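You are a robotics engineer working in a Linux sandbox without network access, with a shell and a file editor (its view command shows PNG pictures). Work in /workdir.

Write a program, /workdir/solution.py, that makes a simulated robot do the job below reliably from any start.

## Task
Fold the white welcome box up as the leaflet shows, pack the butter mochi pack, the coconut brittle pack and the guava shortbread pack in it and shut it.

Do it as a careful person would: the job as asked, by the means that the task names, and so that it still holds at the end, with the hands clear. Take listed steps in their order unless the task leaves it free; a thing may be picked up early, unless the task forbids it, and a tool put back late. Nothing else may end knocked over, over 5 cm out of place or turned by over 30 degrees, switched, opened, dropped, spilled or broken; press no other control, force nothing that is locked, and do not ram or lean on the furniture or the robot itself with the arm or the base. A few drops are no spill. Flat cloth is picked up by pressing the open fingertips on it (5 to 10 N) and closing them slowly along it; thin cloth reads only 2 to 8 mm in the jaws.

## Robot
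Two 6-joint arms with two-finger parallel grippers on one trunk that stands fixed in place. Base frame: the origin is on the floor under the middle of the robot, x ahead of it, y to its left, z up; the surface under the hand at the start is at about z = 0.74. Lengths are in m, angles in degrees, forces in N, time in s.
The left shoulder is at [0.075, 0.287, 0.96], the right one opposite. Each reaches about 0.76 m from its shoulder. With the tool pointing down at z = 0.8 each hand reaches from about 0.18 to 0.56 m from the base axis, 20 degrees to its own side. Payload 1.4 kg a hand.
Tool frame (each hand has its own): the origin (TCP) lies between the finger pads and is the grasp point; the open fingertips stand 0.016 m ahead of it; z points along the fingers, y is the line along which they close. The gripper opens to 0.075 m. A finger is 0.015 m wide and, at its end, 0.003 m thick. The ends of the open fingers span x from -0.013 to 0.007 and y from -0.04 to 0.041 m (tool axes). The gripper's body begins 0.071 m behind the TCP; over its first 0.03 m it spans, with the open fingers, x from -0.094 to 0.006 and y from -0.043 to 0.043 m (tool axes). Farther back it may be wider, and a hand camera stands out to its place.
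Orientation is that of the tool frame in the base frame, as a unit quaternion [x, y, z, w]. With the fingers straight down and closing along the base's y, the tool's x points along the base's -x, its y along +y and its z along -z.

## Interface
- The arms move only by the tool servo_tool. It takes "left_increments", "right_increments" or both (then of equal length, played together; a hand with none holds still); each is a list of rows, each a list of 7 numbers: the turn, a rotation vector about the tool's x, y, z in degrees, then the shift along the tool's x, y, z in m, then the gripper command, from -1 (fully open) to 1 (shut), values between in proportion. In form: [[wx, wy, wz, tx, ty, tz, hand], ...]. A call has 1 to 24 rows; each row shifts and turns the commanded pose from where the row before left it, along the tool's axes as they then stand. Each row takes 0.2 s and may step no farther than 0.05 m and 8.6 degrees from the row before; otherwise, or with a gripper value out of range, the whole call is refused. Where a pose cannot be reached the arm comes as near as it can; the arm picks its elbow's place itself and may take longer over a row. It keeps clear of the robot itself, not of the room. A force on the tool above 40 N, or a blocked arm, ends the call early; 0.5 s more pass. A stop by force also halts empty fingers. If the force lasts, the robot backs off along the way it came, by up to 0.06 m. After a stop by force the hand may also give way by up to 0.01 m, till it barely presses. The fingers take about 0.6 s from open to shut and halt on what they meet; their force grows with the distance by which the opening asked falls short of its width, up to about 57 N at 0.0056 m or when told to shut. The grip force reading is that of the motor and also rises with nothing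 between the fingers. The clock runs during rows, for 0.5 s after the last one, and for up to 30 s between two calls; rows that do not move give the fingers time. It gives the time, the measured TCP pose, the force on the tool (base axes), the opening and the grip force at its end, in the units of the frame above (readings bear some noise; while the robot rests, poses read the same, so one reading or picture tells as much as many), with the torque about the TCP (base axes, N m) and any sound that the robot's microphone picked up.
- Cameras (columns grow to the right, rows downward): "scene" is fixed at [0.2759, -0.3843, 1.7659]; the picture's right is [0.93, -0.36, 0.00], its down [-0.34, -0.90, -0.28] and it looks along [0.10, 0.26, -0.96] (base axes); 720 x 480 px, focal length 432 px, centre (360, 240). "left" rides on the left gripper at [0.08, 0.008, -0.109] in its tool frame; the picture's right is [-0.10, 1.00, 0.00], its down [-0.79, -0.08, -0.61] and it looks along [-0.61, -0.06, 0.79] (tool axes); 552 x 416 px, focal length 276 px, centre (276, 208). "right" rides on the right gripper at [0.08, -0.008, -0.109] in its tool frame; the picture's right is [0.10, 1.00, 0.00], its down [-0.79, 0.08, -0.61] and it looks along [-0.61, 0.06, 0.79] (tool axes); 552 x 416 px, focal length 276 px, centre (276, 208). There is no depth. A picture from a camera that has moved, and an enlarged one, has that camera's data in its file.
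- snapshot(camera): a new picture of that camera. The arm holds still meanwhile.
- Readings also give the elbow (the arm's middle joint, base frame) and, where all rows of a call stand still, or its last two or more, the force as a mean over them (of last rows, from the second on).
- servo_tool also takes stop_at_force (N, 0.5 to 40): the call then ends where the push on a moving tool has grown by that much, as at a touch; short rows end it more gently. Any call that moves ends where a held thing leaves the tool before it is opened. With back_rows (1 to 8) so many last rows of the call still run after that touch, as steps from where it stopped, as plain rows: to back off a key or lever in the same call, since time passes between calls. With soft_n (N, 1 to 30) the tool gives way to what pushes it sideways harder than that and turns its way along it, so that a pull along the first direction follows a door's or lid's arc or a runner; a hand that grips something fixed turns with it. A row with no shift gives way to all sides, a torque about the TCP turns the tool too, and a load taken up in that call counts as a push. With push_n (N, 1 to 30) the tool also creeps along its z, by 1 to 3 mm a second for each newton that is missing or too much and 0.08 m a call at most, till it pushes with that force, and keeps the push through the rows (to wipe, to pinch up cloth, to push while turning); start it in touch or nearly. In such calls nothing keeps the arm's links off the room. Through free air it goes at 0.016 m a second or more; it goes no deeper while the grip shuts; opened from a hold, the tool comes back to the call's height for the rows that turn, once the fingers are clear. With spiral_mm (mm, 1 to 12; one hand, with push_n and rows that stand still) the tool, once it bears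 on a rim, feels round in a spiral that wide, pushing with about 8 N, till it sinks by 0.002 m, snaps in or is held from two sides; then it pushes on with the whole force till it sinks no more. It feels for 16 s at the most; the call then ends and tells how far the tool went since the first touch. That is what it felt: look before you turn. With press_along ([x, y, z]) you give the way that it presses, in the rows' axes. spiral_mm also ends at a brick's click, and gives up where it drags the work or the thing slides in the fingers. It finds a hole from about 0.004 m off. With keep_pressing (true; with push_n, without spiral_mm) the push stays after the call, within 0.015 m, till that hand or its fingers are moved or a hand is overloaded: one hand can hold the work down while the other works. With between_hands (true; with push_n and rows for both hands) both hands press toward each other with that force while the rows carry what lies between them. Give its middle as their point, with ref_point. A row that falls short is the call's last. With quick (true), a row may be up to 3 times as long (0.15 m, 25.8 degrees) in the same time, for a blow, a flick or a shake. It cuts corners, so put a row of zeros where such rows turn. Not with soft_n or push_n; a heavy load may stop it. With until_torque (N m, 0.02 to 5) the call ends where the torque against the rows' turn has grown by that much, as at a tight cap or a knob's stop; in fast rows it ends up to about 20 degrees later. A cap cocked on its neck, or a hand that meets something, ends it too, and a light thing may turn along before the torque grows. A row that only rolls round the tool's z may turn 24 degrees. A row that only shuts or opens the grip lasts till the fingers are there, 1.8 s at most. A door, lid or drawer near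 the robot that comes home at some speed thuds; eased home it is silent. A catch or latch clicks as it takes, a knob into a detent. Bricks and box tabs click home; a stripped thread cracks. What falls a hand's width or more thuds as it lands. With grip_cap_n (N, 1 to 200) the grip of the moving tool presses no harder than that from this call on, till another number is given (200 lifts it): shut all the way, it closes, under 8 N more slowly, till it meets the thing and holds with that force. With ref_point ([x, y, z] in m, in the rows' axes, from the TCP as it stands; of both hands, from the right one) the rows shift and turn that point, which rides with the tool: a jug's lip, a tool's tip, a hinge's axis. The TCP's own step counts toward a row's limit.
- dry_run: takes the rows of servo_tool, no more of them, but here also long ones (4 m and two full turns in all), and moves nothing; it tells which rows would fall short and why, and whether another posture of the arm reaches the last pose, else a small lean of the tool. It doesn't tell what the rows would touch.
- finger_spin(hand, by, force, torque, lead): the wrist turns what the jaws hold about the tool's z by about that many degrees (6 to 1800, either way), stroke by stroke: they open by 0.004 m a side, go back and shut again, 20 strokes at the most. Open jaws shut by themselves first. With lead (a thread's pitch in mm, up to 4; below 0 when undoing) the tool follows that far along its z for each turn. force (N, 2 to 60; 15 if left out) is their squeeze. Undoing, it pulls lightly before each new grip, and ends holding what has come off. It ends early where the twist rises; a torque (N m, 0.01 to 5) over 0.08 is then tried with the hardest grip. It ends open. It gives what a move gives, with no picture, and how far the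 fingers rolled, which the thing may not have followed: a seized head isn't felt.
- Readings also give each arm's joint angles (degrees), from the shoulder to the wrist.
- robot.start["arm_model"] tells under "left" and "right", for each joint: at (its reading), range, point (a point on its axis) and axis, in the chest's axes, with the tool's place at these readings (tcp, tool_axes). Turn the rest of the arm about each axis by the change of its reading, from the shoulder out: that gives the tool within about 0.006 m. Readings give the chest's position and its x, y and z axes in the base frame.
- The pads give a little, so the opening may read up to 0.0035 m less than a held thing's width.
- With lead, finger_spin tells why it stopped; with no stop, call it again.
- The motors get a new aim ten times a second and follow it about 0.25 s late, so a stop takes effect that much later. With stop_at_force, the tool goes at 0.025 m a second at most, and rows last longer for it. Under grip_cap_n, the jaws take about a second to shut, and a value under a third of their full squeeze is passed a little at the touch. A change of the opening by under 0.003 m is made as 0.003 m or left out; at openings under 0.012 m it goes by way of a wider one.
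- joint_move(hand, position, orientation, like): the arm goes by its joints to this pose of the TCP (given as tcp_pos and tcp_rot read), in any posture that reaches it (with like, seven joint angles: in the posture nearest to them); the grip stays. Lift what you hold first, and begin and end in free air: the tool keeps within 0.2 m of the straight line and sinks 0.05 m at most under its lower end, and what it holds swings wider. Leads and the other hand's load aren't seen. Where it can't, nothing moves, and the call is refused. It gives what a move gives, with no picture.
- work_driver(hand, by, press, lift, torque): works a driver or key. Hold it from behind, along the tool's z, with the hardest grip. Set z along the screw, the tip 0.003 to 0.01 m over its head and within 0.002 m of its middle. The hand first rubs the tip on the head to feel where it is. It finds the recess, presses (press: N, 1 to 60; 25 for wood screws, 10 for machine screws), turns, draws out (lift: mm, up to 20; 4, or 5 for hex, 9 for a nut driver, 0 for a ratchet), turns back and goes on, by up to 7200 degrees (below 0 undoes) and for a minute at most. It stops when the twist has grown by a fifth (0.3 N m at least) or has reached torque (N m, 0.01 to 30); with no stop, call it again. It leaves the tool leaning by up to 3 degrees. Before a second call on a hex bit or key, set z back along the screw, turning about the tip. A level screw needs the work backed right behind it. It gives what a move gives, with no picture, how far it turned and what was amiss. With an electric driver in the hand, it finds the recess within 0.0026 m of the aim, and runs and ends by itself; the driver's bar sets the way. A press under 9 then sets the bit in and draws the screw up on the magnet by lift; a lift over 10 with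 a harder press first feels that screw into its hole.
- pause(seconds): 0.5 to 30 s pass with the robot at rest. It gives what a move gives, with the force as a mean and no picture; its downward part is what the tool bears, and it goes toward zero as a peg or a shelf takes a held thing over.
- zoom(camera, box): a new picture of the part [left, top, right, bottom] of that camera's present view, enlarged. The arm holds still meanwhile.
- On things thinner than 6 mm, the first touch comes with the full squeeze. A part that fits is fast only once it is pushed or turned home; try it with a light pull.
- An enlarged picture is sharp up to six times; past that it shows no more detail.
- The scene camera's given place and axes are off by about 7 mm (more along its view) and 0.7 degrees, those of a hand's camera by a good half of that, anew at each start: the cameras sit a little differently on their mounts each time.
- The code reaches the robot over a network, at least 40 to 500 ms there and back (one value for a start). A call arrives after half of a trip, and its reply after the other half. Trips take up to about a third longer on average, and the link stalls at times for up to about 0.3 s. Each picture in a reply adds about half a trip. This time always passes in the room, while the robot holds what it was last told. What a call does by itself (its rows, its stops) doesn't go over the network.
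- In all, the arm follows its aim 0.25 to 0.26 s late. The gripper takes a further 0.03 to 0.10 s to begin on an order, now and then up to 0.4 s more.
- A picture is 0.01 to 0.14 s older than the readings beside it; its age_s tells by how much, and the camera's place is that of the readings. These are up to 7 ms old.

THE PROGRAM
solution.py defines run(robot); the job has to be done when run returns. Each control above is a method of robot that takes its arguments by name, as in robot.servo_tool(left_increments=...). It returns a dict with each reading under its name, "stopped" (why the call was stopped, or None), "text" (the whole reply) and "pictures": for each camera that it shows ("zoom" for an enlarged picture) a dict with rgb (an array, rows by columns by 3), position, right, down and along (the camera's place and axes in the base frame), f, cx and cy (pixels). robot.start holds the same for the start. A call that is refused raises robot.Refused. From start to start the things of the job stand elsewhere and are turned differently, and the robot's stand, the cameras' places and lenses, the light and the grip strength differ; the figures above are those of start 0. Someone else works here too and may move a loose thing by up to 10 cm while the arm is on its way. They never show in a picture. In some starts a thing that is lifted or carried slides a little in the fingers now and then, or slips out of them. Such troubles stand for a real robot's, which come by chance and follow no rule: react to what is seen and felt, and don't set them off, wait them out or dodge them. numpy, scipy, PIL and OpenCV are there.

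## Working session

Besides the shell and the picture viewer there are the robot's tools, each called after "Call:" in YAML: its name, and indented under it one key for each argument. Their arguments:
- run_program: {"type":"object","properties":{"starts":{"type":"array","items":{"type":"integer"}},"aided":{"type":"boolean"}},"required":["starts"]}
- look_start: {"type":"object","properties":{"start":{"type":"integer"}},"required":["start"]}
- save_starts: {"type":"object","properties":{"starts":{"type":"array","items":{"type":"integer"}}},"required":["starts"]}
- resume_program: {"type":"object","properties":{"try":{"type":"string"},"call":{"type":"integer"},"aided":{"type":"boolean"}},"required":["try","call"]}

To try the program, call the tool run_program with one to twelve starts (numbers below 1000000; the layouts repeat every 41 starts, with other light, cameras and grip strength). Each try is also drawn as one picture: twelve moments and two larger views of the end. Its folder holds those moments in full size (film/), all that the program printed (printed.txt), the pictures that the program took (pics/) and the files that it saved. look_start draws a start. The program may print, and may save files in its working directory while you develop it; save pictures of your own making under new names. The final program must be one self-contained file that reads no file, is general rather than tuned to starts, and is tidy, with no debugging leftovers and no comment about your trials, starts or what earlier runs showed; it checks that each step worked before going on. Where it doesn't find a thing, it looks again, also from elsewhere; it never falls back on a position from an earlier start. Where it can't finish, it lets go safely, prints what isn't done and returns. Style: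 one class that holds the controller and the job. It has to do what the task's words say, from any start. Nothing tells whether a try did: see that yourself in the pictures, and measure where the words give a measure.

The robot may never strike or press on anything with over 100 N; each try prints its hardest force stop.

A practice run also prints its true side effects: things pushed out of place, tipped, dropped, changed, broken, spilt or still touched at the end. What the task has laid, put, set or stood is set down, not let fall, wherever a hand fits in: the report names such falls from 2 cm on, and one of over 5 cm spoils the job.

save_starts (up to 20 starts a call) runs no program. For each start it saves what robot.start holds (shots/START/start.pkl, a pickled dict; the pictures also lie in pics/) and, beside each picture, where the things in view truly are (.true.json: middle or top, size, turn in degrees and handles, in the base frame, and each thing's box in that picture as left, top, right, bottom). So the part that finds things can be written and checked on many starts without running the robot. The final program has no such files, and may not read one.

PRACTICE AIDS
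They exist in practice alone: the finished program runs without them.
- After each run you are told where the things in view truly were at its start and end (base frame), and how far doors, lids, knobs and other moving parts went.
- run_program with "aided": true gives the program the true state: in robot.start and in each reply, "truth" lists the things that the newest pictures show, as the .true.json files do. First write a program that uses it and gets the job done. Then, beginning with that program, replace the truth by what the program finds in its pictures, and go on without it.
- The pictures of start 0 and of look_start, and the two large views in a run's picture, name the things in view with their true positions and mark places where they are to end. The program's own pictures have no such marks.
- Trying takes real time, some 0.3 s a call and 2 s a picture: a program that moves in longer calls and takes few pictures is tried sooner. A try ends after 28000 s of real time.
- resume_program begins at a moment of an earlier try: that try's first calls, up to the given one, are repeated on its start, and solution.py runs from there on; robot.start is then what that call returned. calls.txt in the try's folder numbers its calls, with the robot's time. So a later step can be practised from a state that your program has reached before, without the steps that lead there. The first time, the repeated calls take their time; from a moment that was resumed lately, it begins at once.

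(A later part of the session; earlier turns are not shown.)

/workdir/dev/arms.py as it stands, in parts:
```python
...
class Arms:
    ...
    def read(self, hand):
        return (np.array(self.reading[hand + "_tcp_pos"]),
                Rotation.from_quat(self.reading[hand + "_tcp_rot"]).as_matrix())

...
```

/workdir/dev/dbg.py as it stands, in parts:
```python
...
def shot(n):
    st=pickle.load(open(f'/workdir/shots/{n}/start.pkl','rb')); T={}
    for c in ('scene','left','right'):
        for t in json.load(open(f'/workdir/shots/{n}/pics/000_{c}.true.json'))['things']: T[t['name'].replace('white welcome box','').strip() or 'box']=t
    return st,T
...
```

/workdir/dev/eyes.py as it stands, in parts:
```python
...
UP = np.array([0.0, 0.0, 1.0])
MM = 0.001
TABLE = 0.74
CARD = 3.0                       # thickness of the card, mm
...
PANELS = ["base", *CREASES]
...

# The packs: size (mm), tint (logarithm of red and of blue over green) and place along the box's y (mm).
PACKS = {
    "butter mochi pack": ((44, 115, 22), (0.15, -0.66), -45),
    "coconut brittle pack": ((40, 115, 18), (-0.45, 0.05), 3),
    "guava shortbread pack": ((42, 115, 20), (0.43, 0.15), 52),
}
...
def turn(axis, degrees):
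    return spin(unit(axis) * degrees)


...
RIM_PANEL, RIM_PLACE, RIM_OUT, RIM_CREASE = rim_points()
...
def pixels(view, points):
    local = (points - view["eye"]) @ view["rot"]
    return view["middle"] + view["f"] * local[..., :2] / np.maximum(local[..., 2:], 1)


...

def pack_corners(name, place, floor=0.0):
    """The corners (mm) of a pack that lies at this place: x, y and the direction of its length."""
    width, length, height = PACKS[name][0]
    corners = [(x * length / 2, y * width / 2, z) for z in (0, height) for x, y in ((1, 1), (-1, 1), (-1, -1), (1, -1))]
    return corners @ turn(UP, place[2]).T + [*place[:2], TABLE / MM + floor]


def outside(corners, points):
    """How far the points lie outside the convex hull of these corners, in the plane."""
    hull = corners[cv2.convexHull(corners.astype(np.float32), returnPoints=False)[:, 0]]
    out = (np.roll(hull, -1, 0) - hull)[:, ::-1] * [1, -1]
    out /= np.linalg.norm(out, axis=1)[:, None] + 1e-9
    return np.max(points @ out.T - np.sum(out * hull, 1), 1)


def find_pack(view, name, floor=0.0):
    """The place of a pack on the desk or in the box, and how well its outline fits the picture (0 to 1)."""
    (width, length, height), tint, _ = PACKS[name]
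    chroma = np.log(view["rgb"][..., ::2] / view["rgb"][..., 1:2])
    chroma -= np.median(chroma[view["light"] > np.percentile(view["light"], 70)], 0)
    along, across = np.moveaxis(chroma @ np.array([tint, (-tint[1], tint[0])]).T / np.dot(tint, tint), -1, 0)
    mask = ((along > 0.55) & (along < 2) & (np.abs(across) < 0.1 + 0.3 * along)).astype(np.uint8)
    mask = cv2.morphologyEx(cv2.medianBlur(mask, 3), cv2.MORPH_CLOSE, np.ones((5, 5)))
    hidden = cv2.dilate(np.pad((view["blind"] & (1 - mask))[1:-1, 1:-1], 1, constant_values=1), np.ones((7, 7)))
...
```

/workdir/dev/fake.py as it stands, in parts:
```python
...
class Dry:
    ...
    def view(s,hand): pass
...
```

```bash
cd /workdir; sed -n 640,784p dev/job.py; cat dev/t_pack.py; cat dev/fake.py dev/t_dry.py; ls runs | tail -20
```

```text
        self.look()
        self.crease("lid flap", np.array([0.42, self.row + 0.05]), 98, 5, 58)

    def wings(self):
        self.crease("left lid wing", np.array([0.41, self.row + 0.05]), 174, 0.5, 88)
        self.crease("right lid wing", np.array([0.44, self.row + 0.05]), 174, 0.5, 88)

    def lid_point(self, wall, lid, x, s, out):
        """A point s from the lid's crease and so far out from its inner face, at these angles."""
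        rot, shift = placed("lid", {"back wall": wall, "lid": lid})
        return self.at(*(rot @ [x, CREASES["lid"][1][1] + s, CARD / 2 + out] + shift))

    def raise_lid(self):
        """Stands the back wall and the lid up by the near wing, which swivels between the fingers."""
        self.look()
        self.withdraw("right")
        self.hold("left", -20, -45)
        hand = "right"

        def pose(wall, opening):
            rot = turn(self.along(1, 0), np.interp(wall, (0, 85), (0, 55))) @ frame(-UP, self.along(0, 1))
            return self.lid_point(wall, 0, 82, 105, 28), rot, opening

        self.travel(hand, *pose(0, 36))
        self.jaws(hand, 0, count=5, grip_cap_n=14)
        self.note("w", self.width(hand))
        self.follow(hand, [pose(a, 0) for a in np.linspace(0, 85, 7)[1:]], "lid")
        self.follow(hand, [pose(a, 0) for a in (65, 45)], "lid")
        self.jaws(hand, 36, count=3, grip_cap_n=200)
        p, rot = self.command[hand]
        self.move({hand: [(p - rot[:, 2] * 50 * MM, rot)]})
        self.look()

    def lid_pose(self, wall, lid, clear=0.0):
        """The right tool with its shut fingers on the lid's outer face."""
        total = wall + lid
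        rot = turn(self.along(1, 0), np.interp(total, (15, 50, 90, 160), (-50, -42, -25, -28))) @ frame(-UP, self.along(1, 0))
        s = np.interp(total, (15, 45, 90, 150), (150, 140, 120, 95))
        hinge = self.lid_point(wall, lid, 0, 0, 0)
        out, normal = unit(self.lid_point(wall, lid, 0, 1, 0) - hinge), unit(self.lid_point(wall, lid, 0, 0, 1) - hinge)
        rot = self.eased("right", hinge + out * s * MM + UP * 0.03, rot)
        near = finger_points() @ rot.T
        near = near[near @ out < (174 - s) * MM + max(0, np.min(near @ out))]
        tip = hinge + out * s * MM - normal * ((CARD / 2 + clear) * MM + np.max(near @ normal))
        return tip - rot[:, 2] * TIP, rot

    def swing_lid(self):
        hand = "right"
        self.look()
        wall, lid = self.angle["back wall"], self.angle["lid"]
        self.lift("left", 70)
        way = self.front_way([(-14, 40, 40, 0), (-8, 30, 40, 0), (0, 30, 40, 0)])
        self.travel("left", *way[0])
        self.follow("left", way[1:], "lid")
        self.robot.snapshot(camera="left")
        p, rot = self.lid_pose(wall, lid, 10)
        self.travel(hand, p + self.along(0, 1) * 45 * MM, rot, 0, 0.90)
        self.move({hand: [(p, rot)]})
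        self.follow(hand, [self.lid_pose(wall + (90 - wall) * s, lid + (30 - lid) * s) for s in np.linspace(0, 1, 8)], "lid")
        self.follow(hand, [self.lid_pose(90, a) for a in (40, 50, 58, 66)], "lid")

    def tuck_way(self, rows):
        """The left tool's poses for rows of (y, z of the outer fingertip, lean, opening)."""
        def pose(y, z, lean, width, pitch):
            return self.front_pose(y + 91.5 + width * cos(lean), z + width * sin(lean) + 7.5 * sin(pitch), lean, width, pitch)

        for pitch in range(0, 44, 4):
            way = [pose(*row, pitch) for row in rows]
            if self.room("left", way) > 7:
                break
        self.note("pitch", pitch)
        return way

    def shut_lid(self):
        self.look()
        p, rot = self.pose("left")
        self.move({"left": [(p + UP * 2 * MM, rot), (p - rot[:, 2] * 60 * MM, rot)]}, count=2)
        way = self.tuck_way([(-195, 120, 22, 72), (-122, 120, 20, 72), (-116, 86, 18, 70),
                             (-96, 84, 13, 58), (-74, 80, 16, 56), (-56, 76, 16, 56), (-54, 76, 16, 56),
                             (-56, 66, 14, 56), (-60, 64, 3, 56), (-66, 64, -2, 56), (-84, 64, -4, 70)])
        self.travel("left", *way[0], 0.88)
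        self.follow("left", way[1:3], "lid")
        self.state()
        p, rot = self.pose("right")
        self.move({"right": [(p + UP * 25 * MM, rot), (p + UP * 25 * MM + self.along(0, 1) * 0.1, rot)]})
        rot = self.eased("right", self.at(0, 100, 80), turn(self.along(1, 0), -35) @ frame(-UP, self.along(1, 0)))
        self.follow("right", [(self.at(0, y, z) - rot[:, 2] * TIP, rot) for y, z in ((125, 60), (118, 38), (104, 38), (96, 38))], "lid")
        self.state()
        self.robot.snapshot(camera="left")
        self.follow("left", way[3:], "lid")
        self.state()
        self.robot.snapshot(camera="left")
        for _ in range(8):
            self.shift("left", -UP * 2 * MM)
            self.trace("lid", (np.zeros(3), 0), "left")
            if self.force("left")[2] > 10:
                break
        self.wait(8)
        self.lift("left", 80)
        self.state()
        self.shift("right", self.along(0, 1) * 0.03)
        self.lift("right", 80)
        self.wait(20)
        self.robot.snapshot(camera="left")

    def square_sides(self):
        self.carry(np.array([0.43, self.row]), 180)
        self.withdraw("right")
        self.hold("left", 0, -40)
        for name in ("right side", "left side"):
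            self.bend_over(name, "right", 156, 22, self.along(0, 1))
            self.look()

    def ears(self):
        for end, holder, pusher, y in (("back", "left", "right", -40), ("front", "right", "left", 40)):
            if end == "front":
                self.withdraw(pusher)
                self.hold(holder, 0, y)
            for side in ("right", "left"):
                self.fold_ear("%s %s ear" % (side, end), pusher)
                self.look()
        self.push_in("left side", "left", 50 * np.sign(self.panel("left side")[2] @ self.along(0, -1)))

    def note(self, *words):
        pass

    def trace(self, name, lean, hand="right"):
        pass

    def lay_square(self):
        self.look()
        self.park("left")
        self.slide(np.array([max(self.edge + 0.11, 0.385), self.centre[1]]), 180)

    def near_side(self):
        self.row = self.centre[1]
        self.crease("right side")

    def far_side(self):
        self.carry(np.array([0.39, self.row]), 180)
        self.crease("left side")

    def steps(self):
        return [self.lay_square, self.near_side, self.far_side, self.square_sides, self.ears, self.inner_wall, self.roll_front, self.click_home,
                self.seat, self.flap, self.wings, self.raise_lid, self.swing_lid, self.shut_lid]
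from dbg import *
ims=[]
for n in range(20):
    st,T=shot(n); o=''
    for cam in ('scene','left'):
        v=make_view(st['pictures'][cam],cam!='scene'); im=np.clip(v['rgb']-6,0,255)[...,::-1].astype('u1').copy(); o+=' | '
        for name in PACKS:
            p,sh=find_pack(v,name); t=T.get(name)
            if p is None: o+=' --'; continue
            o+=' %.2f'%sh+('(%d,%d,%d)'%(*(p[:2]-np.array(t['centre'][:2])*1000),(p[2]-t['yaw'])%180-90) if t and 'yaw' in t else '(?)')
            cv2.polylines(im,[cv2.convexHull((pixels(v,pack_corners(name,p))*8).astype(np.int32))],True,(0,0,255),1,cv2.LINE_AA,3)
        if cam=='left': ims.append(im)
    print(n,o)
sheet(ims[:12],4)
"""Kinematic stand-in: checks rows and joint limits only."""
from box import *
from dbg import shot
import traceback
class Fake:
    class Refused(Exception): pass
    def __init__(s,n):
        s.start,s.T=shot(n); s.kin=Arms(s); s.r={k:v for k,v in s.start.items() if k!='pictures'}; s.r.update(stopped=None,text='')
        s.kin.reading=s.r; s.kin.depth=9; s.kin.flaws={h:np.zeros(18) for h in HANDS}; s.cmd={h:s.kin.read(h) for h in HANDS}; s.n=0; s.rows=0; s.floor=0.7425; s.least=40; s.path=[]
    def servo_tool(s,**kw):
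        s.n+=1; s.r=dict(s.r,text='')
        for h in HANDS:
            rows=kw.get(h+'_increments')
            if not rows: continue
            assert len(rows)<=24; p,rot=s.cmd[h]; q=np.radians(np.array(s.r[h+'_joint angles'])[JOINTS]); s.rows+=len(rows)
            for i,row in enumerate(rows):
                assert np.linalg.norm(row[:3])<=8.6 and np.linalg.norm(row[3:6])<=0.05 and abs(row[6])<=1,row
                p=p+rot@row[3:6]; rot=rot@spin(row[:3]); q,m=s.kin.inverse(h,p,rot,q); s.path.append((h,p,rot,q))
                if m<1.0:
                    print('!!',h,'call',s.n,'row',i,'of',len(rows),'margin %.1f'%m,np.degrees(q).round(),p.round(3),[f.name for f in traceback.extract_stack()[-7:-2]][::-1])
                    if m<-3: s.r['text']=h+' hand out of reach'; p,rot=s.kin.forward(h,q)[:2]; break
            s.cmd[h]=p,rot; ja=np.zeros(7); ja[JOINTS]=np.degrees(q); tip=(p+rot[:,2]*TIP)[2]
            s.r.update({h+'_tcp_pos':p,h+'_tcp_rot':Rotation.from_matrix(rot).as_quat(),h+'_joint angles':ja,h+'_force':[0,0,min(26,max(0,(s.floor-tip)*4000))],h+'_grip_width':max((1-row[6])*0.0375,min(s.least*MM,s.r[h+'_grip_width']))})
        return s.r
    def pause(s,seconds): return s.r
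class Dry:
    def note(s,*w): pass
    def state(s,*w): pass
    def error(s,hand,q,flaws=None): return np.zeros(3),np.eye(3)
    def view(s,hand): pass
    def fit(s,views,loose,*a,**k):
        for n in loose:
            a=s.angle(n); s.shape=s.bent({n:92 if "ear" in n else 35 if n=="front wall" else 80 if 40<a<50 else 20 if a<9 else 45 if a<30 else 90})
        return s.shape,1
    def touch(s,hand,**k): return s.pose(hand)[0][2]-4*MM
def dry(cls,n):
    j=type('D',(Dry,cls),{})(Fake(n)); T=j.robot.T['box']; j.shape[:3]=*np.array(T['centre'][:2])/MM,T['yaw']%360
    j.depth=max(j.depth,j.shape[0]*MM+0.12)
    for h in HANDS: j.park(h)
    return j
from fake import *
import sys
for n in map(int,sys.argv[1:]):
    j=dry(Box,n); print('==',n,j.shape[:3])
    for f in (j.fold_sides,j.fold_ears,j.reach_under,j.roll_front,j.seat,j.fold_flap,j.fold_wings,j.raise_lid): f(); print(f.__name__,j.robot.n,j.robot.rows,end='; ')
    print()
073_start5
074_start5
075_start5
076_start2
076_start5
076_start6
077_start5
077_start6
078_start0
078_start2
078_start5
078_start6
079_start5
080_start5
081_start5
082_start5
083_start0
083_start2
083_start5
083_start6
```

View /workdir/start0/pics/000_scene.png

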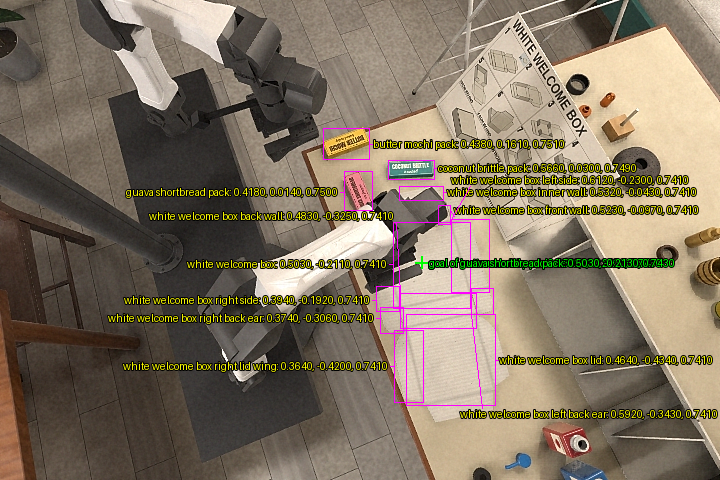

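```bash
cd /workdir; ls runs/075_start5 runs/074_start5; cat runs/075_start5/log.txt 2>/dev/null | cut -c1-1500; cat runs/075_start5/printed.txt | cut -c1-1500; echo ----; cat runs/074_start5/printed.txt | cut -c1-1500; cat dev/dbg.py
```

```text
runs/074_start5:
calls.txt
film
film.png
pics
printed.txt
solution.py

runs/075_start5:
calls.txt
film
film.png
pics
printed.txt
solution.py
   pitch 20
90,66 w88,93 f64 d3 F-0; 90,70 w88,93 f64 d1 F3;  [1249] t1670 [0.449, -0.124] -172.0  bw=90 fw=89 iw=86 lbe=90 lfe=90 llw=93 ls=90 l=70 lf=64 rbe=90 rfe=90 rlw=88 rs=90 wt=94
90,70 w88,93 f64 d4 F1; 90,70 w88,93 f64 d3 F2; 90,70 w88,93 f64 d3 F-2; 90,70 w88,93 f64 d1 F-2;  [1254] t1676 [0.449, -0.124] -172.0  bw=90 fw=89 iw=86 lbe=90 lfe=90 llw=93 ls=90 l=70 lf=64 rbe=90 rfe=90 rlw=88 rs=90 wt=94
90,73 w88,93 f64 d3 F-0; 90,75 w88,93 f71 d7 F1<1,-2,0>; 86,80 w88,93 f93 d11 F1; 86,79 w88,93 f100 d8 F1<1,-3,-1>; 86,82 w88,93 f98 d7 F3; 87,90 w88,93 f89 d4 F-0; 87,92 w88,93 f88 d14 F1<0,3,0>; 87,92 w88,93 f88 d3 F2;  [1263] t1684 [0.451, -0.125] -173.0  bw=87 fw=89 iw=86 lbe=90 lfe=90 llw=93 ls=90 l=92 lf=88 rbe=90 rfe=90 rlw=88 rs=90 wt=94
87,92 w88,93 f87 d0 F1; 87,93 w88,93 f86 d0 F0; 87,93 w88,93 f86 d0 F1; 87,93 w88,93 f86 d0 F2; 88,95 w88,93 f85 d0 F3; 88,95 w88,93 f85 d0 F2; 88,95 w88,93 f85 d0 F6; 88,95 w88,93 f85 d0 F7;  [1274] t1700 [0.451, -0.125] -173.0  bw=88 fw=89 iw=86 lbe=90 lfe=90 llw=93 ls=90 l=95 lf=85 rbe=90 rfe=90 rlw=88 rs=90 wt=94
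== shut_lid [1279] t1725 [0.451, -0.125] -173.0  bw=88 fw=89 iw=86 lbe=90 lfe=90 llw=93 ls=90 l=95 lf=85 rbe=90 rfe=90 rlw=88 rs=90 wt=94
----
   pitch 16
90,66 w88,93 f64 d3 F-0; 90,70 w88,93 f64 d1 F2;  [1249] t1670 [0.449, -0.124] -172.0  bw=90 fw=89 iw=86 lbe=90 lfe=90 llw=93 ls=90 l=70 lf=64 rbe=90 rfe=90 rlw=88 rs=90 wt=94
90,70 w88,93 f64 d4 F0; 90,70 w88,93 f64 d3 F2; 90,70 w88,93 f64 d3 F-2; 90,70 w88,93 f64 d1 F-2;  [1254] t1676 [0.449, -0.124] -172.0  bw=90 fw=89 iw=86 lbe=90 lfe=90 llw=93 ls=90 l=70 lf=64 rbe=90 rfe=90 rlw=88 rs=90 wt=94
90,75 w88,93 f64 d3 F-0<0,3,0>; 90,76 w88,93 f64 d4 F1<0,-2,0>; 89,78 w88,93 f78 d7 F0<1,-3,0>; 86,82 w88,93 f75 d7 F10; 87,89 w88,93 f36 d2 F2; 89,90 w88,93 f15 d19 F11; 88,89 w88,92 f18 d8 F2;  [1262] t1682 [0.449, -0.126] -172.0  bw=88 fw=89 iw=86 lbe=90 lfe=90 llw=92 ls=90 l=89 lf=18 rbe=90 rfe=90 rlw=88 rs=90 wt=94
88,91 w88,92 f-2 d0 F8; 88,91 w88,92 f-2 d0 F8; 88,91 w88,92 f-3 d0 F9; 88,92 w88,92 f-5 d0 F12;  [1269] t1696 [0.448, -0.123] -172.0  bw=84 fw=89 iw=86 lbe=89 lfe=90 llw=92 ls=90 l=67 lf=14 rbe=89 rfe=90 rlw=88 rs=90 wt=94
== shut_lid [1274] t1720 [0.448, -0.123] -172.0  bw=84 fw=89 iw=86 lbe=89 lfe=90 llw=92 ls=90 l=67 lf=14 rbe=89 rfe=90 rlw=88 rs=90 wt=94
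from eyes import *
import pickle,json,time
np.set_printoptions(precision=1,suppress=True,linewidth=200)
def show(view,shape,text=''):
    im=np.clip(view['rgb']-6,0,255)[...,::-1].astype('u1').copy(); rim=rims(view,shape)
    for p,s in zip(rim['at'],matches(view,rim,4)[1]): cv2.circle(im,tuple((p*8).astype(int).tolist()),7,(0,150,0) if s>0.5 else (0,0,255),-1,cv2.LINE_AA,3)
    cv2.putText(im,text,(4,im.shape[0]-8),0,0.55,(0,255,255),1); return im
def sheet(ims,cols,out='/workdir/pics/t.png',W=None):
    W=W or 1500//cols; H=W*3//4; o=[]
    for k,i in enumerate(ims):
        s=min(W/i.shape[1],H/i.shape[0]); i=cv2.resize(i,None,fx=s,fy=s,interpolation=cv2.INTER_AREA if s<1 else cv2.INTER_CUBIC)
        c=np.zeros((H,W,3),np.uint8); c[:i.shape[0],:i.shape[1]]=i[:H,:W]; o.append(c)
    while len(o)%cols: o.append(np.zeros_like(o[0]))
    cv2.imwrite(out,np.vstack([np.hstack(o[i:i+cols]) for i in range(0,len(o),cols)]))
def shot(n):
    st=pickle.load(open(f'/workdir/shots/{n}/start.pkl','rb')); T={}
    for c in ('scene','left','right'):
        for t in json.load(open(f'/workdir/shots/{n}/pics/000_{c}.true.json'))['things']: T[t['name'].replace('white welcome box','').strip() or 'box']=t
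    return st,T
def loadpic(f):
    p=json.load(open(f[:-4]+'.json')); p['rgb']=cv2.imread(f)[...,::-1]; return p
def loadlook(f):
    d=pickle.load(open(f,'rb'))
    if 'view' in d: d['views']=[{**d['view'],'raw':d['rgb']}]
    d['views']=[{**make_view(dict(rgb=v['raw'],right=v['rot'][:,0],down=v['rot'][:,1],along=v['rot'][:,2],position=v['eye']*MM,f=v['f'],cx=0,cy=0),'hand' in v),**v} for v in d['views']]
    d['view']=d['views'][0]; return d
```

```bash
cd /workdir; for r in runs/083*; do echo $r; grep -o 'L[lr] 0\.[0-9]* ([-0-9,.]*)' $r/log.txt | awk '{printf "%s%s ", $2,$3}' | cut -c1-1800; echo; done; cd dev; python - <<'E'
from dbg import *
for n in range(20):
    st,T=shot(n); b=T['box']; o='%2d box %s %.0f |'%(n,b['centre'][:2],b['yaw']%360)
    for name in PACKS:
        t=T.get(name)
        if t:
            c=np.array(t['centre'][:2]); v=c-[0.06,0.3]; rel=(t.get('yaw',0)+90-np.degrees(np.arctan2(v[1],v[0]))+90)%180-90
            o+=' (%.2f,%.2f) d%.2f r%3.0f'%(*c,np.linalg.norm(v),rel)
    print(o)
E
```

```text
runs/083_start0
0.86(-6,-9,-1.5) 0.73(-7,-7,-1.4) 0.86(-6,-6,-1.7) 0.83(-6,-6,-1.5) 0.86(-6,-9,-1.4) 0.82(-6,-7,-1.8) 0.86(-6,-9,-1.8) 0.80(-6,-7,-2.1) 0.84(-5,-9,-2.1) 0.79(-6,-7,-1.9) 0.85(-6,-10,-1.9) 0.84(-5,-7,-2.0) 0.84(-4,-7,-1.7) 0.85(-4,-7,-1.5) 0.85(-5,-6,-1.4) 0.83(-4,-6,-1.9) 0.83(-4,-8,-2.0) 0.77(-6,-7,-1.6) 0.83(-6,-7,-1.4) 0.78(-6,-8,-1.8) 0.82(-5,-6,-1.4) 0.63(-7,-5,-4.7) 0.80(-4,-4,-1.7) 0.80(-4,-7,-1.6) 0.86(-5,-9,-1.7) 0.84(-5,-9,-2.0) 0.85(-6,-9,-1.6) 0.86(10,-9,-1.2) 0.62(-0,-9,-2.7) 0.84(-5,-7,-1.6) 0.83(-6,-7,-1.8) 0.81(-7,-8,-2.2) 0.80(-3,-10,-1.9) 0.79(-6,-7,-1.8) 0.84(-7,-7,-1.5) 0.86(-5,-8,-1.9) 0.41(0,6,-4.1) 0.35(-6,9,-1.5) 0.66(-11,-8,-2.3) 0.71(-4,-4,-2.5) 0.82(-3,-2,-2.1) 0.84(-3,-3,-2.1) 0.87(-3,-3,-1.3) 0.87(-3,-4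,-1.5) 0.87(-2,-4,-1.3) 0.80(-6,-8,-1.4) 0.70(-8,-10,-1.5) 0.82(-5,-11,-2.1) 0.74(-5,-9,-2.5) 0.81(-6,-10,-2.1) 0.80(-6,-10,-1.9) 0.74(-5,-8,-2.0) 0.80(-6,-10,-1.8) 0.74(-6,-9,-2.0) 0.80(-6,-9,-1.9) 0.81(-6,-10,-2.1) 0.73(-6,-8,-1.9) 0.81(-6,-10,-1.5) 0.76(-7,-9,-0.8) 0.87(-4,-4,-1.3) 0.77(-4,-3,-2.9) 0.86(-3,-3,-1.5) 0.62(3,-8,2.6) 0.87(-2,-6,-1.8) 0.85(-1,-5,-1.8) 0.83(-5,-9,-1.4) 0.74(-8,-9,-0.6) 0.83(-4,-9,-1.3) 0.78(-3,-8,-2.2) 0.82(-3,-10,-1.8) 0.73(-3,-9,-1.7) 0.79(-3,-8,-1.3) 0.69(-2,-8,-1.9) 0.81(-3,-10,-1.6) 0.73(-4,-6,-1.4) 0.84(-4,-9,-1.8) 0.75(-7,-9,-1.1) 0.84(-5,-9,-1.2) 0.79(-7,-8,-0.7) 0.64(-6,-6,-1.0) 0.81(-2,-5,-1.8) 0.85(-3,-4,-1.8) 0.82(-3,-6,-1.7) 0.86(-6,-9,-1.3) 0.77(-5,-10,-2.0) 0.85(-6,-8,-1.8) 0.77(-5,-9,-1.5) 0.81(-6,-7,-1.4) 0.79(-5,-10,-1.5) 0.82(-6,-9,-1.2) 0.79(-5,-10,-2.0) 0.87(-6,-8,-1.8) 0.82(-6,-8,-1.6) 0.84(-3,-7,-2.1) 0.66(-6,-16,-1.8) 

runs/083_start2
0.86(3,-3,-0.2) 0.86(2,-0,0.5) 0.84(3,0,0.1) 0.80(3,0,-0.0) 0.83(3,-1,-0.2) 0.78(4,-1,-0.3) 0.81(4,-1,-0.3) 0.78(4,-1,-0.3) 0.78(5,-1,-0.2) 0.78(4,-1,-0.3) 0.83(4,-2,-0.2) 0.83(4,1,0.2) 0.81(3,-3,-0.1) 0.74(3,-4,0.1) 0.82(2,-3,0.2) 0.74(3,-3,-0.1) 0.80(3,-2,-0.0) 0.78(2,-2,0.1) 0.85(3,-1,0.2) 0.78(3,-3,0.3) 0.83(4,-0,-0.0) 0.85(3,0,0.3) 0.84(3,-4,-0.2) 0.86(5,-2,-0.5) 0.70(5,-2,-0.3) 0.86(2,-4,-0.0) 0.85(2,-3,0.0) 0.78(3,-1,-0.0) 0.80(3,-4,-0.1) 0.80(4,-2,-0.2) 0.79(3,-3,-0.3) 0.75(8,-2,0.5) 0.81(2,-2,-0.2) 0.82(4,-1,-0.1) 0.40(13,18,-2.5) 0.50(1,63,-1.2) 

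runs/083_start5
0.88(-4,-0,0.9) 0.87(-5,0,0.6) 0.87(-6,-1,0.6) 0.83(-5,-1,0.4) 0.87(-4,-3,0.3) 0.82(-4,-0,-0.1) 0.86(-5,-2,-0.0) 0.81(-5,-1,-0.0) 0.84(-4,-3,0.0) 0.77(-5,-1,-0.1) 0.86(-4,-1,0.1) 0.87(-5,-0,0.0) 0.85(-4,-0,0.2) 0.86(-5,-1,0.5) 0.85(-4,-3,0.2) 0.79(-4,-3,0.5) 0.85(-4,-1,0.8) 0.77(-4,-3,0.2) 0.84(-4,-1,0.6) 0.82(-4,-3,0.4) 0.88(-4,-1,0.6) 0.79(-5,-3,0.4) 0.83(-5,-2,0.5) 0.83(-5,-3,0.4) 0.85(-5,-2,0.5) 0.85(-5,-2,0.3) 0.86(-4,-1,0.4) 0.84(-5,-2,-0.2) 0.87(-5,-1,-0.5) 0.89(-4,-3,-0.3) 0.78(-4,-2,-0.1) 0.88(-4,-0,0.1) 0.66(3,-2,-1.6) 0.83(-4,0,-0.1) 0.83(-4,1,0.5) 0.78(-4,1,0.2) 0.83(0,-1,0.3) 0.76(-5,1,-0.6) 0.82(-2,1,0.3) 0.86(-5,-2,0.4) 0.63(-2,8,-0.3) 0.49(-32,73,0.2) 

runs/083_start6
0.88(3,5,1.0) 0.84(4,5,-0.2) 0.89(3,4,0.1) 0.84(3,4,-0.1) 0.89(3,4,0.1) 0.84(4,4,-0.4) 0.86(4,3,-0.0) 0.81(4,4,0.2) 0.86(4,3,0.4) 0.87(4,5,0.8) 0.86(4,3,0.5) 0.87(4,5,0.3) 0.87(4,4,0.2) 0.87(4,6,0.8) 0.85(3,3,0.7) 0.77(2,3,0.7) 0.82(3,3,0.4) 0.72(3,2,0.7) 0.81(3,3,0.9) 0.78(2,2,0.6) 0.84(2,4,1.0) 0.81(2,3,0.8) 0.86(3,5,0.7) 0.86(4,5,0.3) 0.86(4,3,0.1) 0.87(4,4,0.6) 0.86(4,3,0.4) 0.87(3,5,0.9) 0.87(3,2,0.6) 0.89(5,2,0.5) 0.87(4,2,0.7) 0.89(1,3,1.0) 0.26(78,1,14.7) 0.88(3,2,0.7) 0.59(-7,10,3.5) 0.80(3,4,0.5) 0.84(3,4,0.8) 0.88(1,3,0.2) 0.85(-1,2,-0.1) 0.86(-1,4,-0.2) 0.83(-1,4,0.2) 0.73(3,-1,0.6) 0.80(4,2,1.2) 0.78(3,7,1.0) 0.85(1,5,0.8) 0.67(3,2,0.3) 0.87(1,4,0.6) 0.46(5,5,0.5) 0.86(3,4,0.6) 

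 0 box [0.503, -0.211] 170 | (0.44,0.16) d0.40 r 20 (0.57,0.03) d0.57 r  9 (0.42,0.01) d0.46 r-51
 1 box [0.462, -0.087] 145 | (0.42,0.22) d0.37 r  9 (0.58,0.19) d0.53 r-87 (0.42,0.14) d0.39 r 23
 2 box [0.478, -0.1] 169 | (0.45,0.22) d0.39 r 11 (0.61,0.23) d0.56 r-12 (0.53,0.15) d0.49 r 21
 3 box [0.464, -0.207] 154 | (0.38,0.00) d0.44 r-85 (0.55,0.10) d0.53 r  6 (0.53,0.03) d0.54 r 34
 4 box [0.424, -0.199] 158 | (0.30,0.16) d0.28 r 25 (0.48,0.07) d0.48 r 57 (0.33,0.06) d0.36 r  9
 5 box [0.519, -0.19] 170 | (0.43,0.13) d0.41 r 25 (0.58,0.18) d0.53 r  4 (0.58,0.08) d0.57 r 15
 6 box [0.404, -0.141] 162 | (0.29,0.14) d0.28 r-44 (0.52,0.18) d0.47 r-64 (0.41,0.19) d0.36 r 36
 7 box [0.433, -0.182] 203 | (0.39,0.16) d0.36 r 18 (0.53,0.20) d0.48 r  7 (0.56,0.10) d0.54 r 37
 8 box [0.493, -0.238] 167 | (0.38,0.08) d0.39 r 26 (0.57,0.08) d0.56 r 46 (0.36,-0.00) d0.42 r 31
 9 box [0.467, -0.248] 146 | (0.39,0.12) d0.38 r 48 (0.56,0.13) d0.53 r 16 (0.55,0.02) d0.56 r 10
10 box [0.466, -0.078] 206 | (0.42,0.20) d0.38 r-14 (0.56,0.23) d0.51 r 20 (0.61,0.13) d0.57 r 22
11 box [0.452, -0.168] 175 | (0.28,0.09) d0.30 r-50 (0.42,0.20) d0.37 r 13 (0.38,0.11) d0.37 r 19
12 box [0.466, -0.237] 180 | (0.32,-0.01) d0.40 r-73 (0.52,0.09) d0.51 r 16 (0.49,0.01) d0.52 r 38
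13 box [0.414, -0.212] 207 | (0.35,0.07) d0.38 r-57 (0.46,0.14) d0.43 r -2 (0.49,0.03) d0.51 r 30
14 box [0.492, -0.24] 152 | (0.40,0.12) d0.39 r 25 (0.60,0.01) d0.61 r  2 (0.44,0.02) d0.48 r 63
15 box [0.379, -0.133] 186 | (0.30,0.12) d0.29 r 67 (0.49,0.18) d0.44 r 13 (0.53,0.08) d0.51 r 34
16 box [0.419, -0.211] 161 | (0.37,0.08) d0.38 r-90 (0.51,0.14) d0.47 r 28 (0.53,0.06) d0.53 r  9
17 box [0.413, -0.199] 184 | (0.33,0.19) d0.30 r 23 (0.35,0.08) d0.36 r 25 (0.50,0.14) d0.47 r 78
18 box [0.485, -0.26] 156 | (0.44,0.08) d0.44 r 24 (0.64,0.01) d0.65 r-40 (0.44,-0.00) d0.49 r 38
19 box [0.424, -0.077] 195 | (0.34,0.24) d0.28 r -8 (0.47,0.26) d0.41 r 66 (0.44,0.16) d0.40 r 20
```

```bash
cd /workdir/dev; python - <<'E'
import re
s=open('eyes.py').read()
i=s.index('def find_pack')
s=s[:i]+'''def find_pack(view, name):
    """The place of a pack on the desk or in the box, and how well its outline fits the picture (0 to 1)."""
    (_, _, height), tint, least, _ = PACKS[name]
    chroma = np.log(view["rgb"][..., ::2] / view["rgb"][..., 1:2])
    chroma -= np.median(chroma[view["light"] > np.percentile(view["light"], 70)], 0)
    along, across = np.moveaxis(chroma @ np.array([tint, (-tint[1], tint[0])]).T / np.dot(tint, tint), -1, 0)
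    mask = ((along > least) & (np.abs(across) < 0.1 + 0.3 * along)).astype(np.uint8)
    mask = cv2.morphologyEx(cv2.medianBlur(mask, 3), cv2.MORPH_CLOSE, np.ones((5, 5)))
    best = None, 0.0
    for contour in cv2.findContours(mask, cv2.RETR_EXTERNAL, cv2.CHAIN_APPROX_NONE)[0]:
        if len(contour) < 40:
            continue
        seen = cv2.fillConvexPoly(np.zeros_like(mask), cv2.convexHull(contour), 1)
        edge = cv2.findContours(seen, cv2.RETR_EXTERNAL, cv2.CHAIN_APPROX_NONE)[0][0][:, 0].astype(float)
        rays = np.c_[(edge - view["middle"]) / view["f"], np.ones(len(edge))] @ view["rot"].T
        ground = view["eye"] + rays * (TABLE / MM + 0.7 * height - view["eye"][2]) / np.minimum(rays[:, 2:], -0.05)
        middle, sides, yaw = cv2.minAreaRect(ground[:, :2].astype(np.float32))
        if not (180 < middle[0] < 760 and -330 < middle[1] < 420 and 25 < min(sides) and 50 < max(sides) < 190):
            continue

        def gaps(place):
            """The coloured patch lies within the pack's outline, and fills it but for what is hidden or printed."""
            beyond = outside(pixels(view, pack_corners(name, place)), edge) + 0.4
            return np.r_[np.where(beyond > 0, 2, 0.7) * beyond, (place[:2] - middle) / 30]

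        place = least_squares(gaps, [*middle, yaw + 90 * (sides[1] > sides[0])], loss="cauchy", f_scale=2).x
        hull = cv2.convexHull(pixels(view, pack_corners(name, place)).astype(np.float32))
        fitted = cv2.fillConvexPoly(np.zeros_like(mask), hull.round().astype(np.int32), 1)
        share = np.sum(seen & fitted) / (max(cv2.contourArea(hull), fitted.sum()) + np.sum(seen > fitted))
        if share > best[1]:
            best = place, share
    return best
'''
s=s.replace('def pack_corners(name, place, floor=0.0):','def pack_corners(name, place):').replace('[*place[:2], TABLE / MM + floor]','[*place[:2], TABLE / MM + CARD / 3]')
s=s.replace('''# The packs: size (mm), tint (logarithm of red and of blue over green) and place along the box's y (mm).''','''# The packs: size (mm), tint (logarithm of red and of blue over green), the share of it that still counts,
# and the box's y (mm) at which each is lowered in and to which it is then slid.''')
s=s.replace('(0.15, -0.66), -45)','(0.15, -0.66), 0.5, (-34, -45))').replace('(-0.45, 0.05), 3)','(-0.45, 0.05), 0.3, (14, 4))').replace('(0.43, 0.15), 52)','(0.43, 0.15), 0.5, (57, 53))')
open('eyes.py','w').write(s)
E
python t_pack.py
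```

```text
0  |  0.91(2,-12,1) 0.96(4,-9,1) 0.74(4,-10,0) |  0.93(-16,9,0) 0.83(-24,10,0) 0.94(-17,11,-1)
1  |  0.77(10,-5,0) 0.94(13,-2,0) 0.80(9,-2,2) |  0.96(4,-5,0) 0.94(4,-5,0) 0.94(6,-4,0)
2  |  0.91(-17,0,0) 0.98(-16,0,0) 0.95(-16,0,0) |  0.94(-6,9,-3) 0.88(-7,1,-2) 0.88(-12,7,-3)
3  |  0.91(0,5,0) 0.93(0,7,0) 0.92(0,6,0) |  0.97(0,-10,6) 0.88(-14,1,4) 0.88(-5,0,3)
4  |  0.61(0,-10,0) 0.96(3,-6,0) 0.93(3,-8,0) |  0.94(-13,-14,1) 0.83(-13,-11,0) 0.95(-8,-12,0)
5  |  0.93(-16,0,0) 0.87(-16,-3,0) 0.90(-18,-2,0) |  0.94(5,-7,2) 0.95(4,-2,1) 0.94(10,-2,2)
6  |  0.60(25,33,-2) -- 0.56(33,41,1) |  0.72(8,2,-17) 0.93(-4,-6,-2) 0.96(-1,-1,-2)
7  |  0.95(-4,-15,0) 0.97(-1,-15,0) 0.98(-1,-16,0) |  0.18(33,23,-31) 0.88(-13,-10,0) 0.73(-13,-12,1)
8  |  0.63(-15,-21,12) 0.96(-14,-10,0) 0.96(-15,-8,0) |  0.96(-3,-4,0) 0.87(-5,0,0) 0.97(0,-3,0)
9  |  0.96(-1,15,0) 0.96(0,15,0) 0.74(1,19,2) |  0.97(-2,-9,-2) 0.97(2,-18,-3) 0.95(-2,-20,-3)
10  |  -- 0.33(35,0,1) 0.94(6,-4,0) |  0.95(-6,0,1) 0.85(-9,2,0) 0.84(-8,6,0)
11  |  0.87(-9,-11,-1) -- 0.66(-8,-13,0) |  0.98(5,-20,0) 0.88(6,-19,0) 0.97(9,-20,0)
12  |  0.90(-7,-31,0) 0.39(0,-69,50) 0.85(-10,-33,-1) |  -- 0.85(12,31,-5) 0.35(23,73,-41)
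13  |  0.93(-21,-12,1) 0.95(-25,-12,0) 0.94(-25,-9,1) |  -- 0.94(13,15,0) 0.39(36,47,-35)
14  |  0.94(-8,3,0) 0.92(-6,3,0) 0.93(-7,3,0) |  0.50(27,30,-34) 0.92(14,13,0) --
15  |  0.79(-6,12,2) 0.86(-7,13,0) 0.87(-7,14,1) |  0.76(1,-7,4) 0.96(0,1,3) 0.85(9,0,2)
16  |  0.80(-3,7,-2) 0.88(6,10,0) 0.95(-2,8,0) |  0.97(-8,11,0) 0.91(-9,11,0) 0.85(-12,13,0)
17  |  0.63(17,6,1) 0.92(20,7,0) 0.56(0,-28,-6) |  0.97(7,-9,-2) 0.94(5,-9,-2) 0.95(9,-16,-3)
18  |  0.94(7,3,0) 0.94(8,3,0) 0.95(6,2,0) |  0.95(17,-9,-1) 0.91(40,-26,1) 0.88(23,-18,-1)
19  |  0.86(0,0,0) -- 0.94(3,0,0) |  0.96(13,-3,-2) 0.95(19,-9,-4) 0.96(13,-8,-2)
```

View /workdir/pics/t.png

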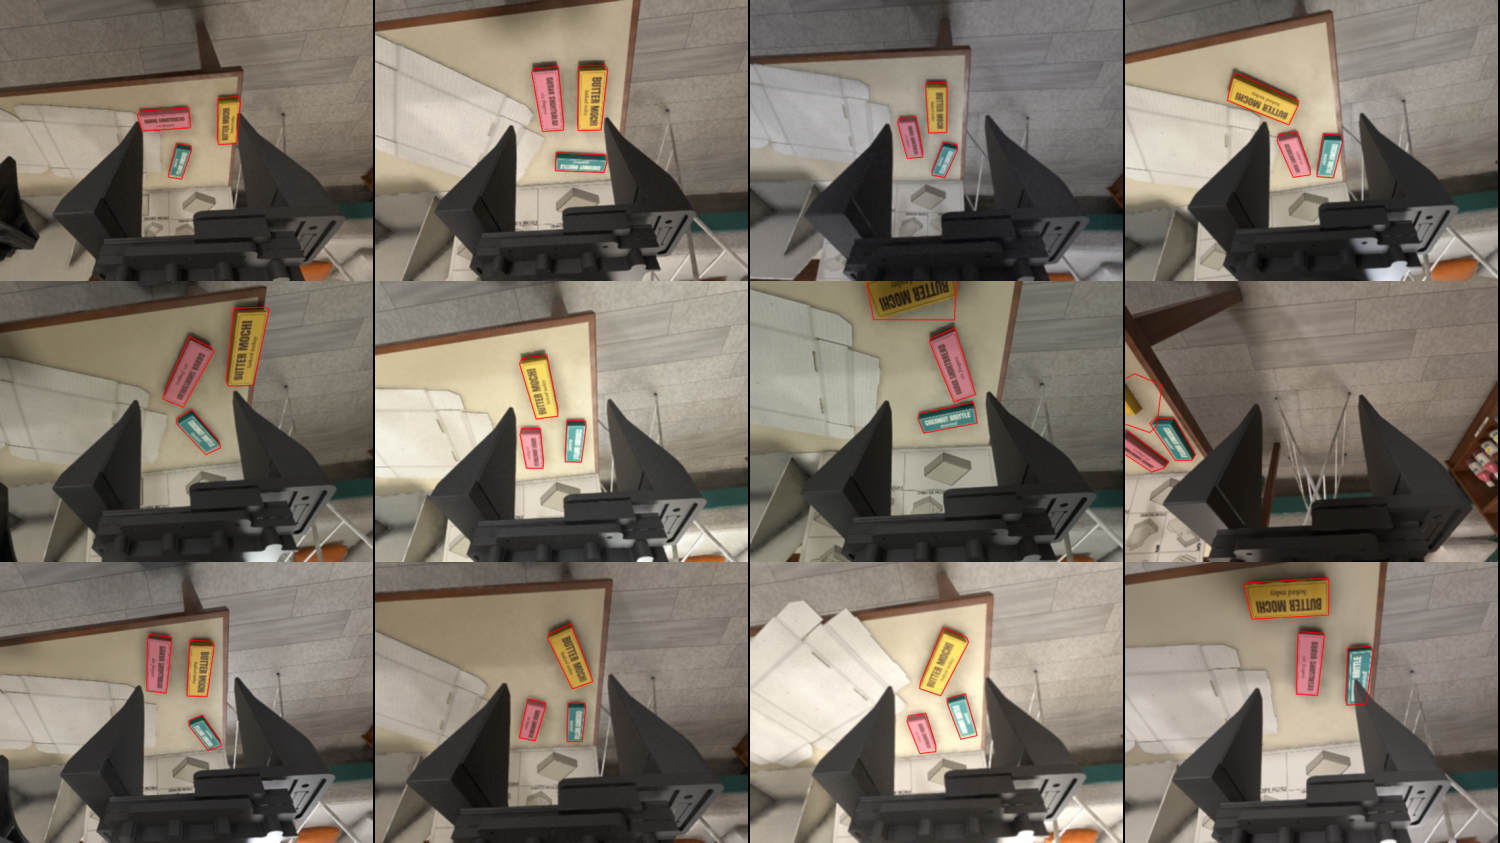

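```bash
cd /workdir/dev; cat > t_sweep.py <<'E'
from dbg import *
def blankpts(x,y,yaw):
    return (np.c_[RIM_PLACE,np.zeros(len(RIM_PLACE))]@turn(UP,yaw).T)[:,:2]+[x,y]
def gap(pose,place,name): return outside(pack_corners(name,place)[:4,:2],blankpts(*pose)).min()
for n in range(20):
    st,T=shot(n); b=T['box']; c=np.r_[np.array(b['centre'][:2])*1000,b['yaw']%360]
    P={k:np.r_[np.array(T[k]['centre'][:2])*1000,T[k].get('yaw',0)+90] for k in PACKS if k in T}
    o='%2d %s init %s'%(n,c,[int(gap(c,p,k)) for k,p in P.items()])
    for need in range(0,100,5):
        path=[c+s*(np.r_[400,c[1]-need,180]-c) for s in np.linspace(0,1,9)]+[np.r_[430,c[1]-need,180]]
        g=min(gap(q,p,k) for q in path for k,p in P.items())
        if need==0: o+=' gap0 %d'%g
        if g>0: break
    others=[(k,np.round(np.array(t['centre'][:2])*1000)) for k,t in T.items() if k not in PACKS and k not in PANELS and k!='box' and 'centre' in t and not k.startswith('goal')]
    print(o,'need',need,others if n<2 else '')
E
python t_sweep.py
```

```text
 0 [ 503. -211.  170.] init [146, 25, 0] gap0 -20 need 95 []
 1 [462. -87. 145.] init [72, 32, 16] gap0 -1 need 5 []
 2 [ 478. -100.  169.] init [91, 131, 18] gap0 18 need 0 
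 3 [ 464. -207.  154.] init [17, 94, 1] gap0 -20 need 65 
 4 [ 424. -199.  158.] init [117, 17, 23] gap0 4 need 0 
 5 [ 519. -190.  170.] init [99, 160, 60] gap0 60 need 0 
 6 [ 404. -141.  162.] init [48, 64, 94] gap0 29 need 0 
 7 [ 433. -182.  203.] init [104, 161, 53] gap0 41 need 0 
 8 [ 493. -238.  167.] init [72, 60, 24] gap0 0 need 5 
 9 [ 467. -248.  146.] init [165, 156, 56] gap0 56 need 0 
10 [466. -78. 206.] init [21, 67, 19] gap0 16 need 0 
11 [ 452. -168.  175.] init [48, 147, 47] gap0 25 need 0 
12 [ 466. -237.  180.] init [47, 109, 21] gap0 3 need 0 
13 [ 414. -212.  207.] init [17, 138, 28] gap0 13 need 0 
14 [ 492. -240.  152.] init [124, 56, 46] gap0 7 need 0 
15 [ 379. -133.  186.] init [34, 95, 24] gap0 -9 need 15 
16 [ 419. -211.  161.] init [39, 111, 72] gap0 22 need 0 
17 [ 413. -199.  184.] init [163, 46, 73] gap0 46 need 0 
18 [ 485. -260.  156.] init [103, 41, 30] gap0 30 need 0 
19 [424. -77. 195.] init [62, 63, 13] gap0 13 need 0 
```

```bash
cd /workdir/dev; cat top.py rect.py | head -40; ls ../pics | head -30
```

```text
import pickle,json,numpy as np,cv2,sys
def top(c,x0=0.1,x1=0.85,y0=0.45,y1=-0.85,s=0.0035,z=0.74):
    xs=np.arange(x1,x0,-s); ys=np.arange(y0,y1,-s)
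    X,Y=np.meshgrid(xs,ys,indexing='ij'); d=np.stack([X,Y,np.full_like(X,z)],-1)-c['position']
    w=d@np.array(c['along']); u=c['cx']+c['f']*(d@np.array(c['right']))/w; v=c['cy']+c['f']*(d@np.array(c['down']))/w
    return cv2.remap(np.array(c['rgb']),(u-.5).astype('f4'),(v-.5).astype('f4'),cv2.INTER_LINEAR)
if __name__=='__main__':
    ims=[]
    for n in range(20):
        st=pickle.load(open(f'/workdir/shots/{n}/start.pkl','rb')); im=top(st['pictures']['scene'])[...,::-1].copy()
        b=[t for t in json.load(open(f'/workdir/shots/{n}/pics/000_scene.true.json'))['things'] if t['name']=='white welcome box']
        cv2.putText(im,'%d %s'%(n,(*b[0]['centre'][:2],b[0]['yaw']) if b else ''),(3,208),0,0.42,(0,255,255),1); ims.append(im)
    cv2.imwrite('/workdir/pics/tops.png',np.vstack([np.hstack(ims[i:i+4]) for i in range(0,20,4)]))
import json, numpy as np, cv2, pickle
def proj(c,P):
    d=P-np.array(c['position']); z=d@np.array(c['along'])
    return np.stack([c['cx']+c['f']*(d@np.array(c['right']))/z, c['cy']+c['f']*(d@np.array(c['down']))/z],-1)
ims=[]
for s in range(20):
    d=pickle.load(open(f'shots/{s}/start.pkl','rb')); c=d['pictures']['scene']
    X,Y=np.meshgrid(np.arange(0.9,0.0,-0.004),np.arange(0.5,-0.9,-0.004),indexing='ij')
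    uv=proj(c,np.stack([X,Y,0*X+0.74],-1)).astype(np.float32)
    im=cv2.remap(c['rgb'],uv[...,0],uv[...,1],cv2.INTER_LINEAR)
    cv2.line(im,(125,0),(125,225),(0,255,0),1); cv2.line(im,(0,150),(350,150),(0,255,0),1)
    cv2.putText(im,str(s),(5,20),0,0.7,(255,0,0),2)
    ims.append(im)
cv2.imwrite('pics/rect.png',np.vstack([np.hstack(ims[i:i+4]) for i in range(0,20,4)])[...,::-1])
a.png
m0.png
m1.png
m12.png
m18.png
m6.png
outline.png
rect.png
t.png
tops.png
```

View /workdir/pics/tops.png

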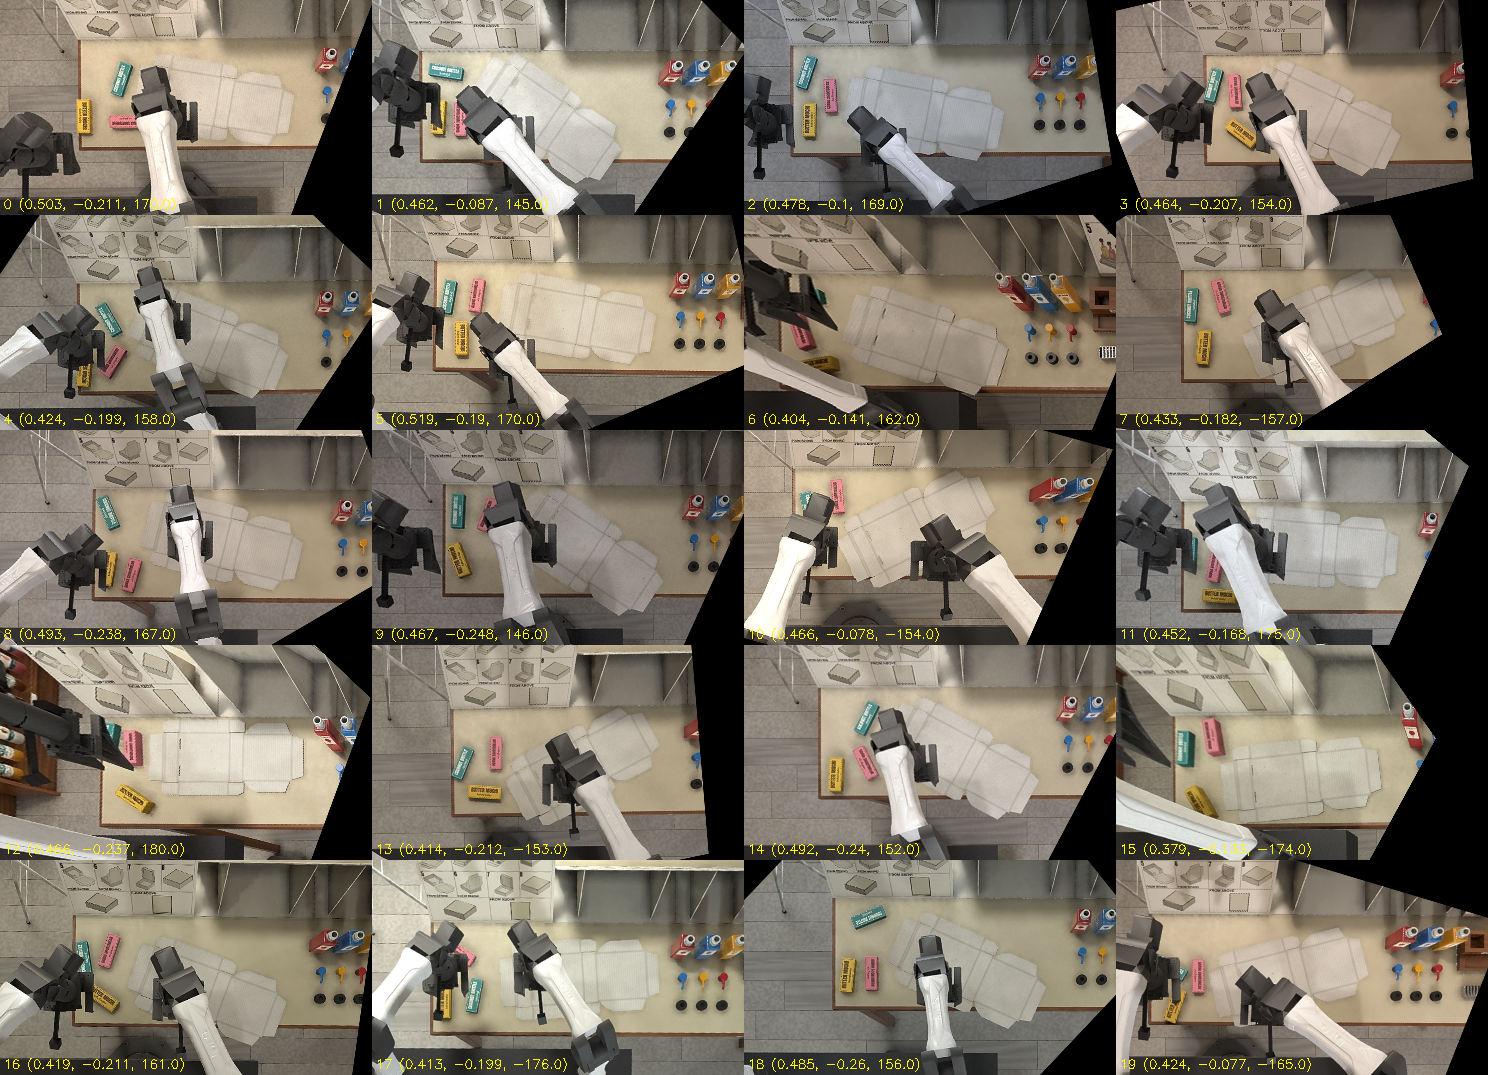

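```bash
cd /workdir; ls runs/083_start0 | grep -v look; ls runs/083_start0/film; python - <<'E'
import cv2,glob,numpy as np
fs=sorted(glob.glob('/workdir/runs/083_start0/film/*'))
ims=[cv2.imread(f) for f in (fs[0],fs[3],fs[5],fs[-1])]
ims=[cv2.resize(i,(720,480)) for i in ims]
cv2.imwrite('/workdir/pics/t.png',np.vstack([np.hstack(ims[:2]),np.hstack(ims[2:])]))
E
```

```text
calls.txt
film
film.png
log.txt
pics
printed.txt
solution.py
00_0s.png
01_375s.png
02_778s.png
03_1010s.png
04_1180s.png
05_1291s.png
06_1413s.png
07_1536s.png
08_1602s.png
09_1677s.png
10_1750s.png
11_1806s.png
```

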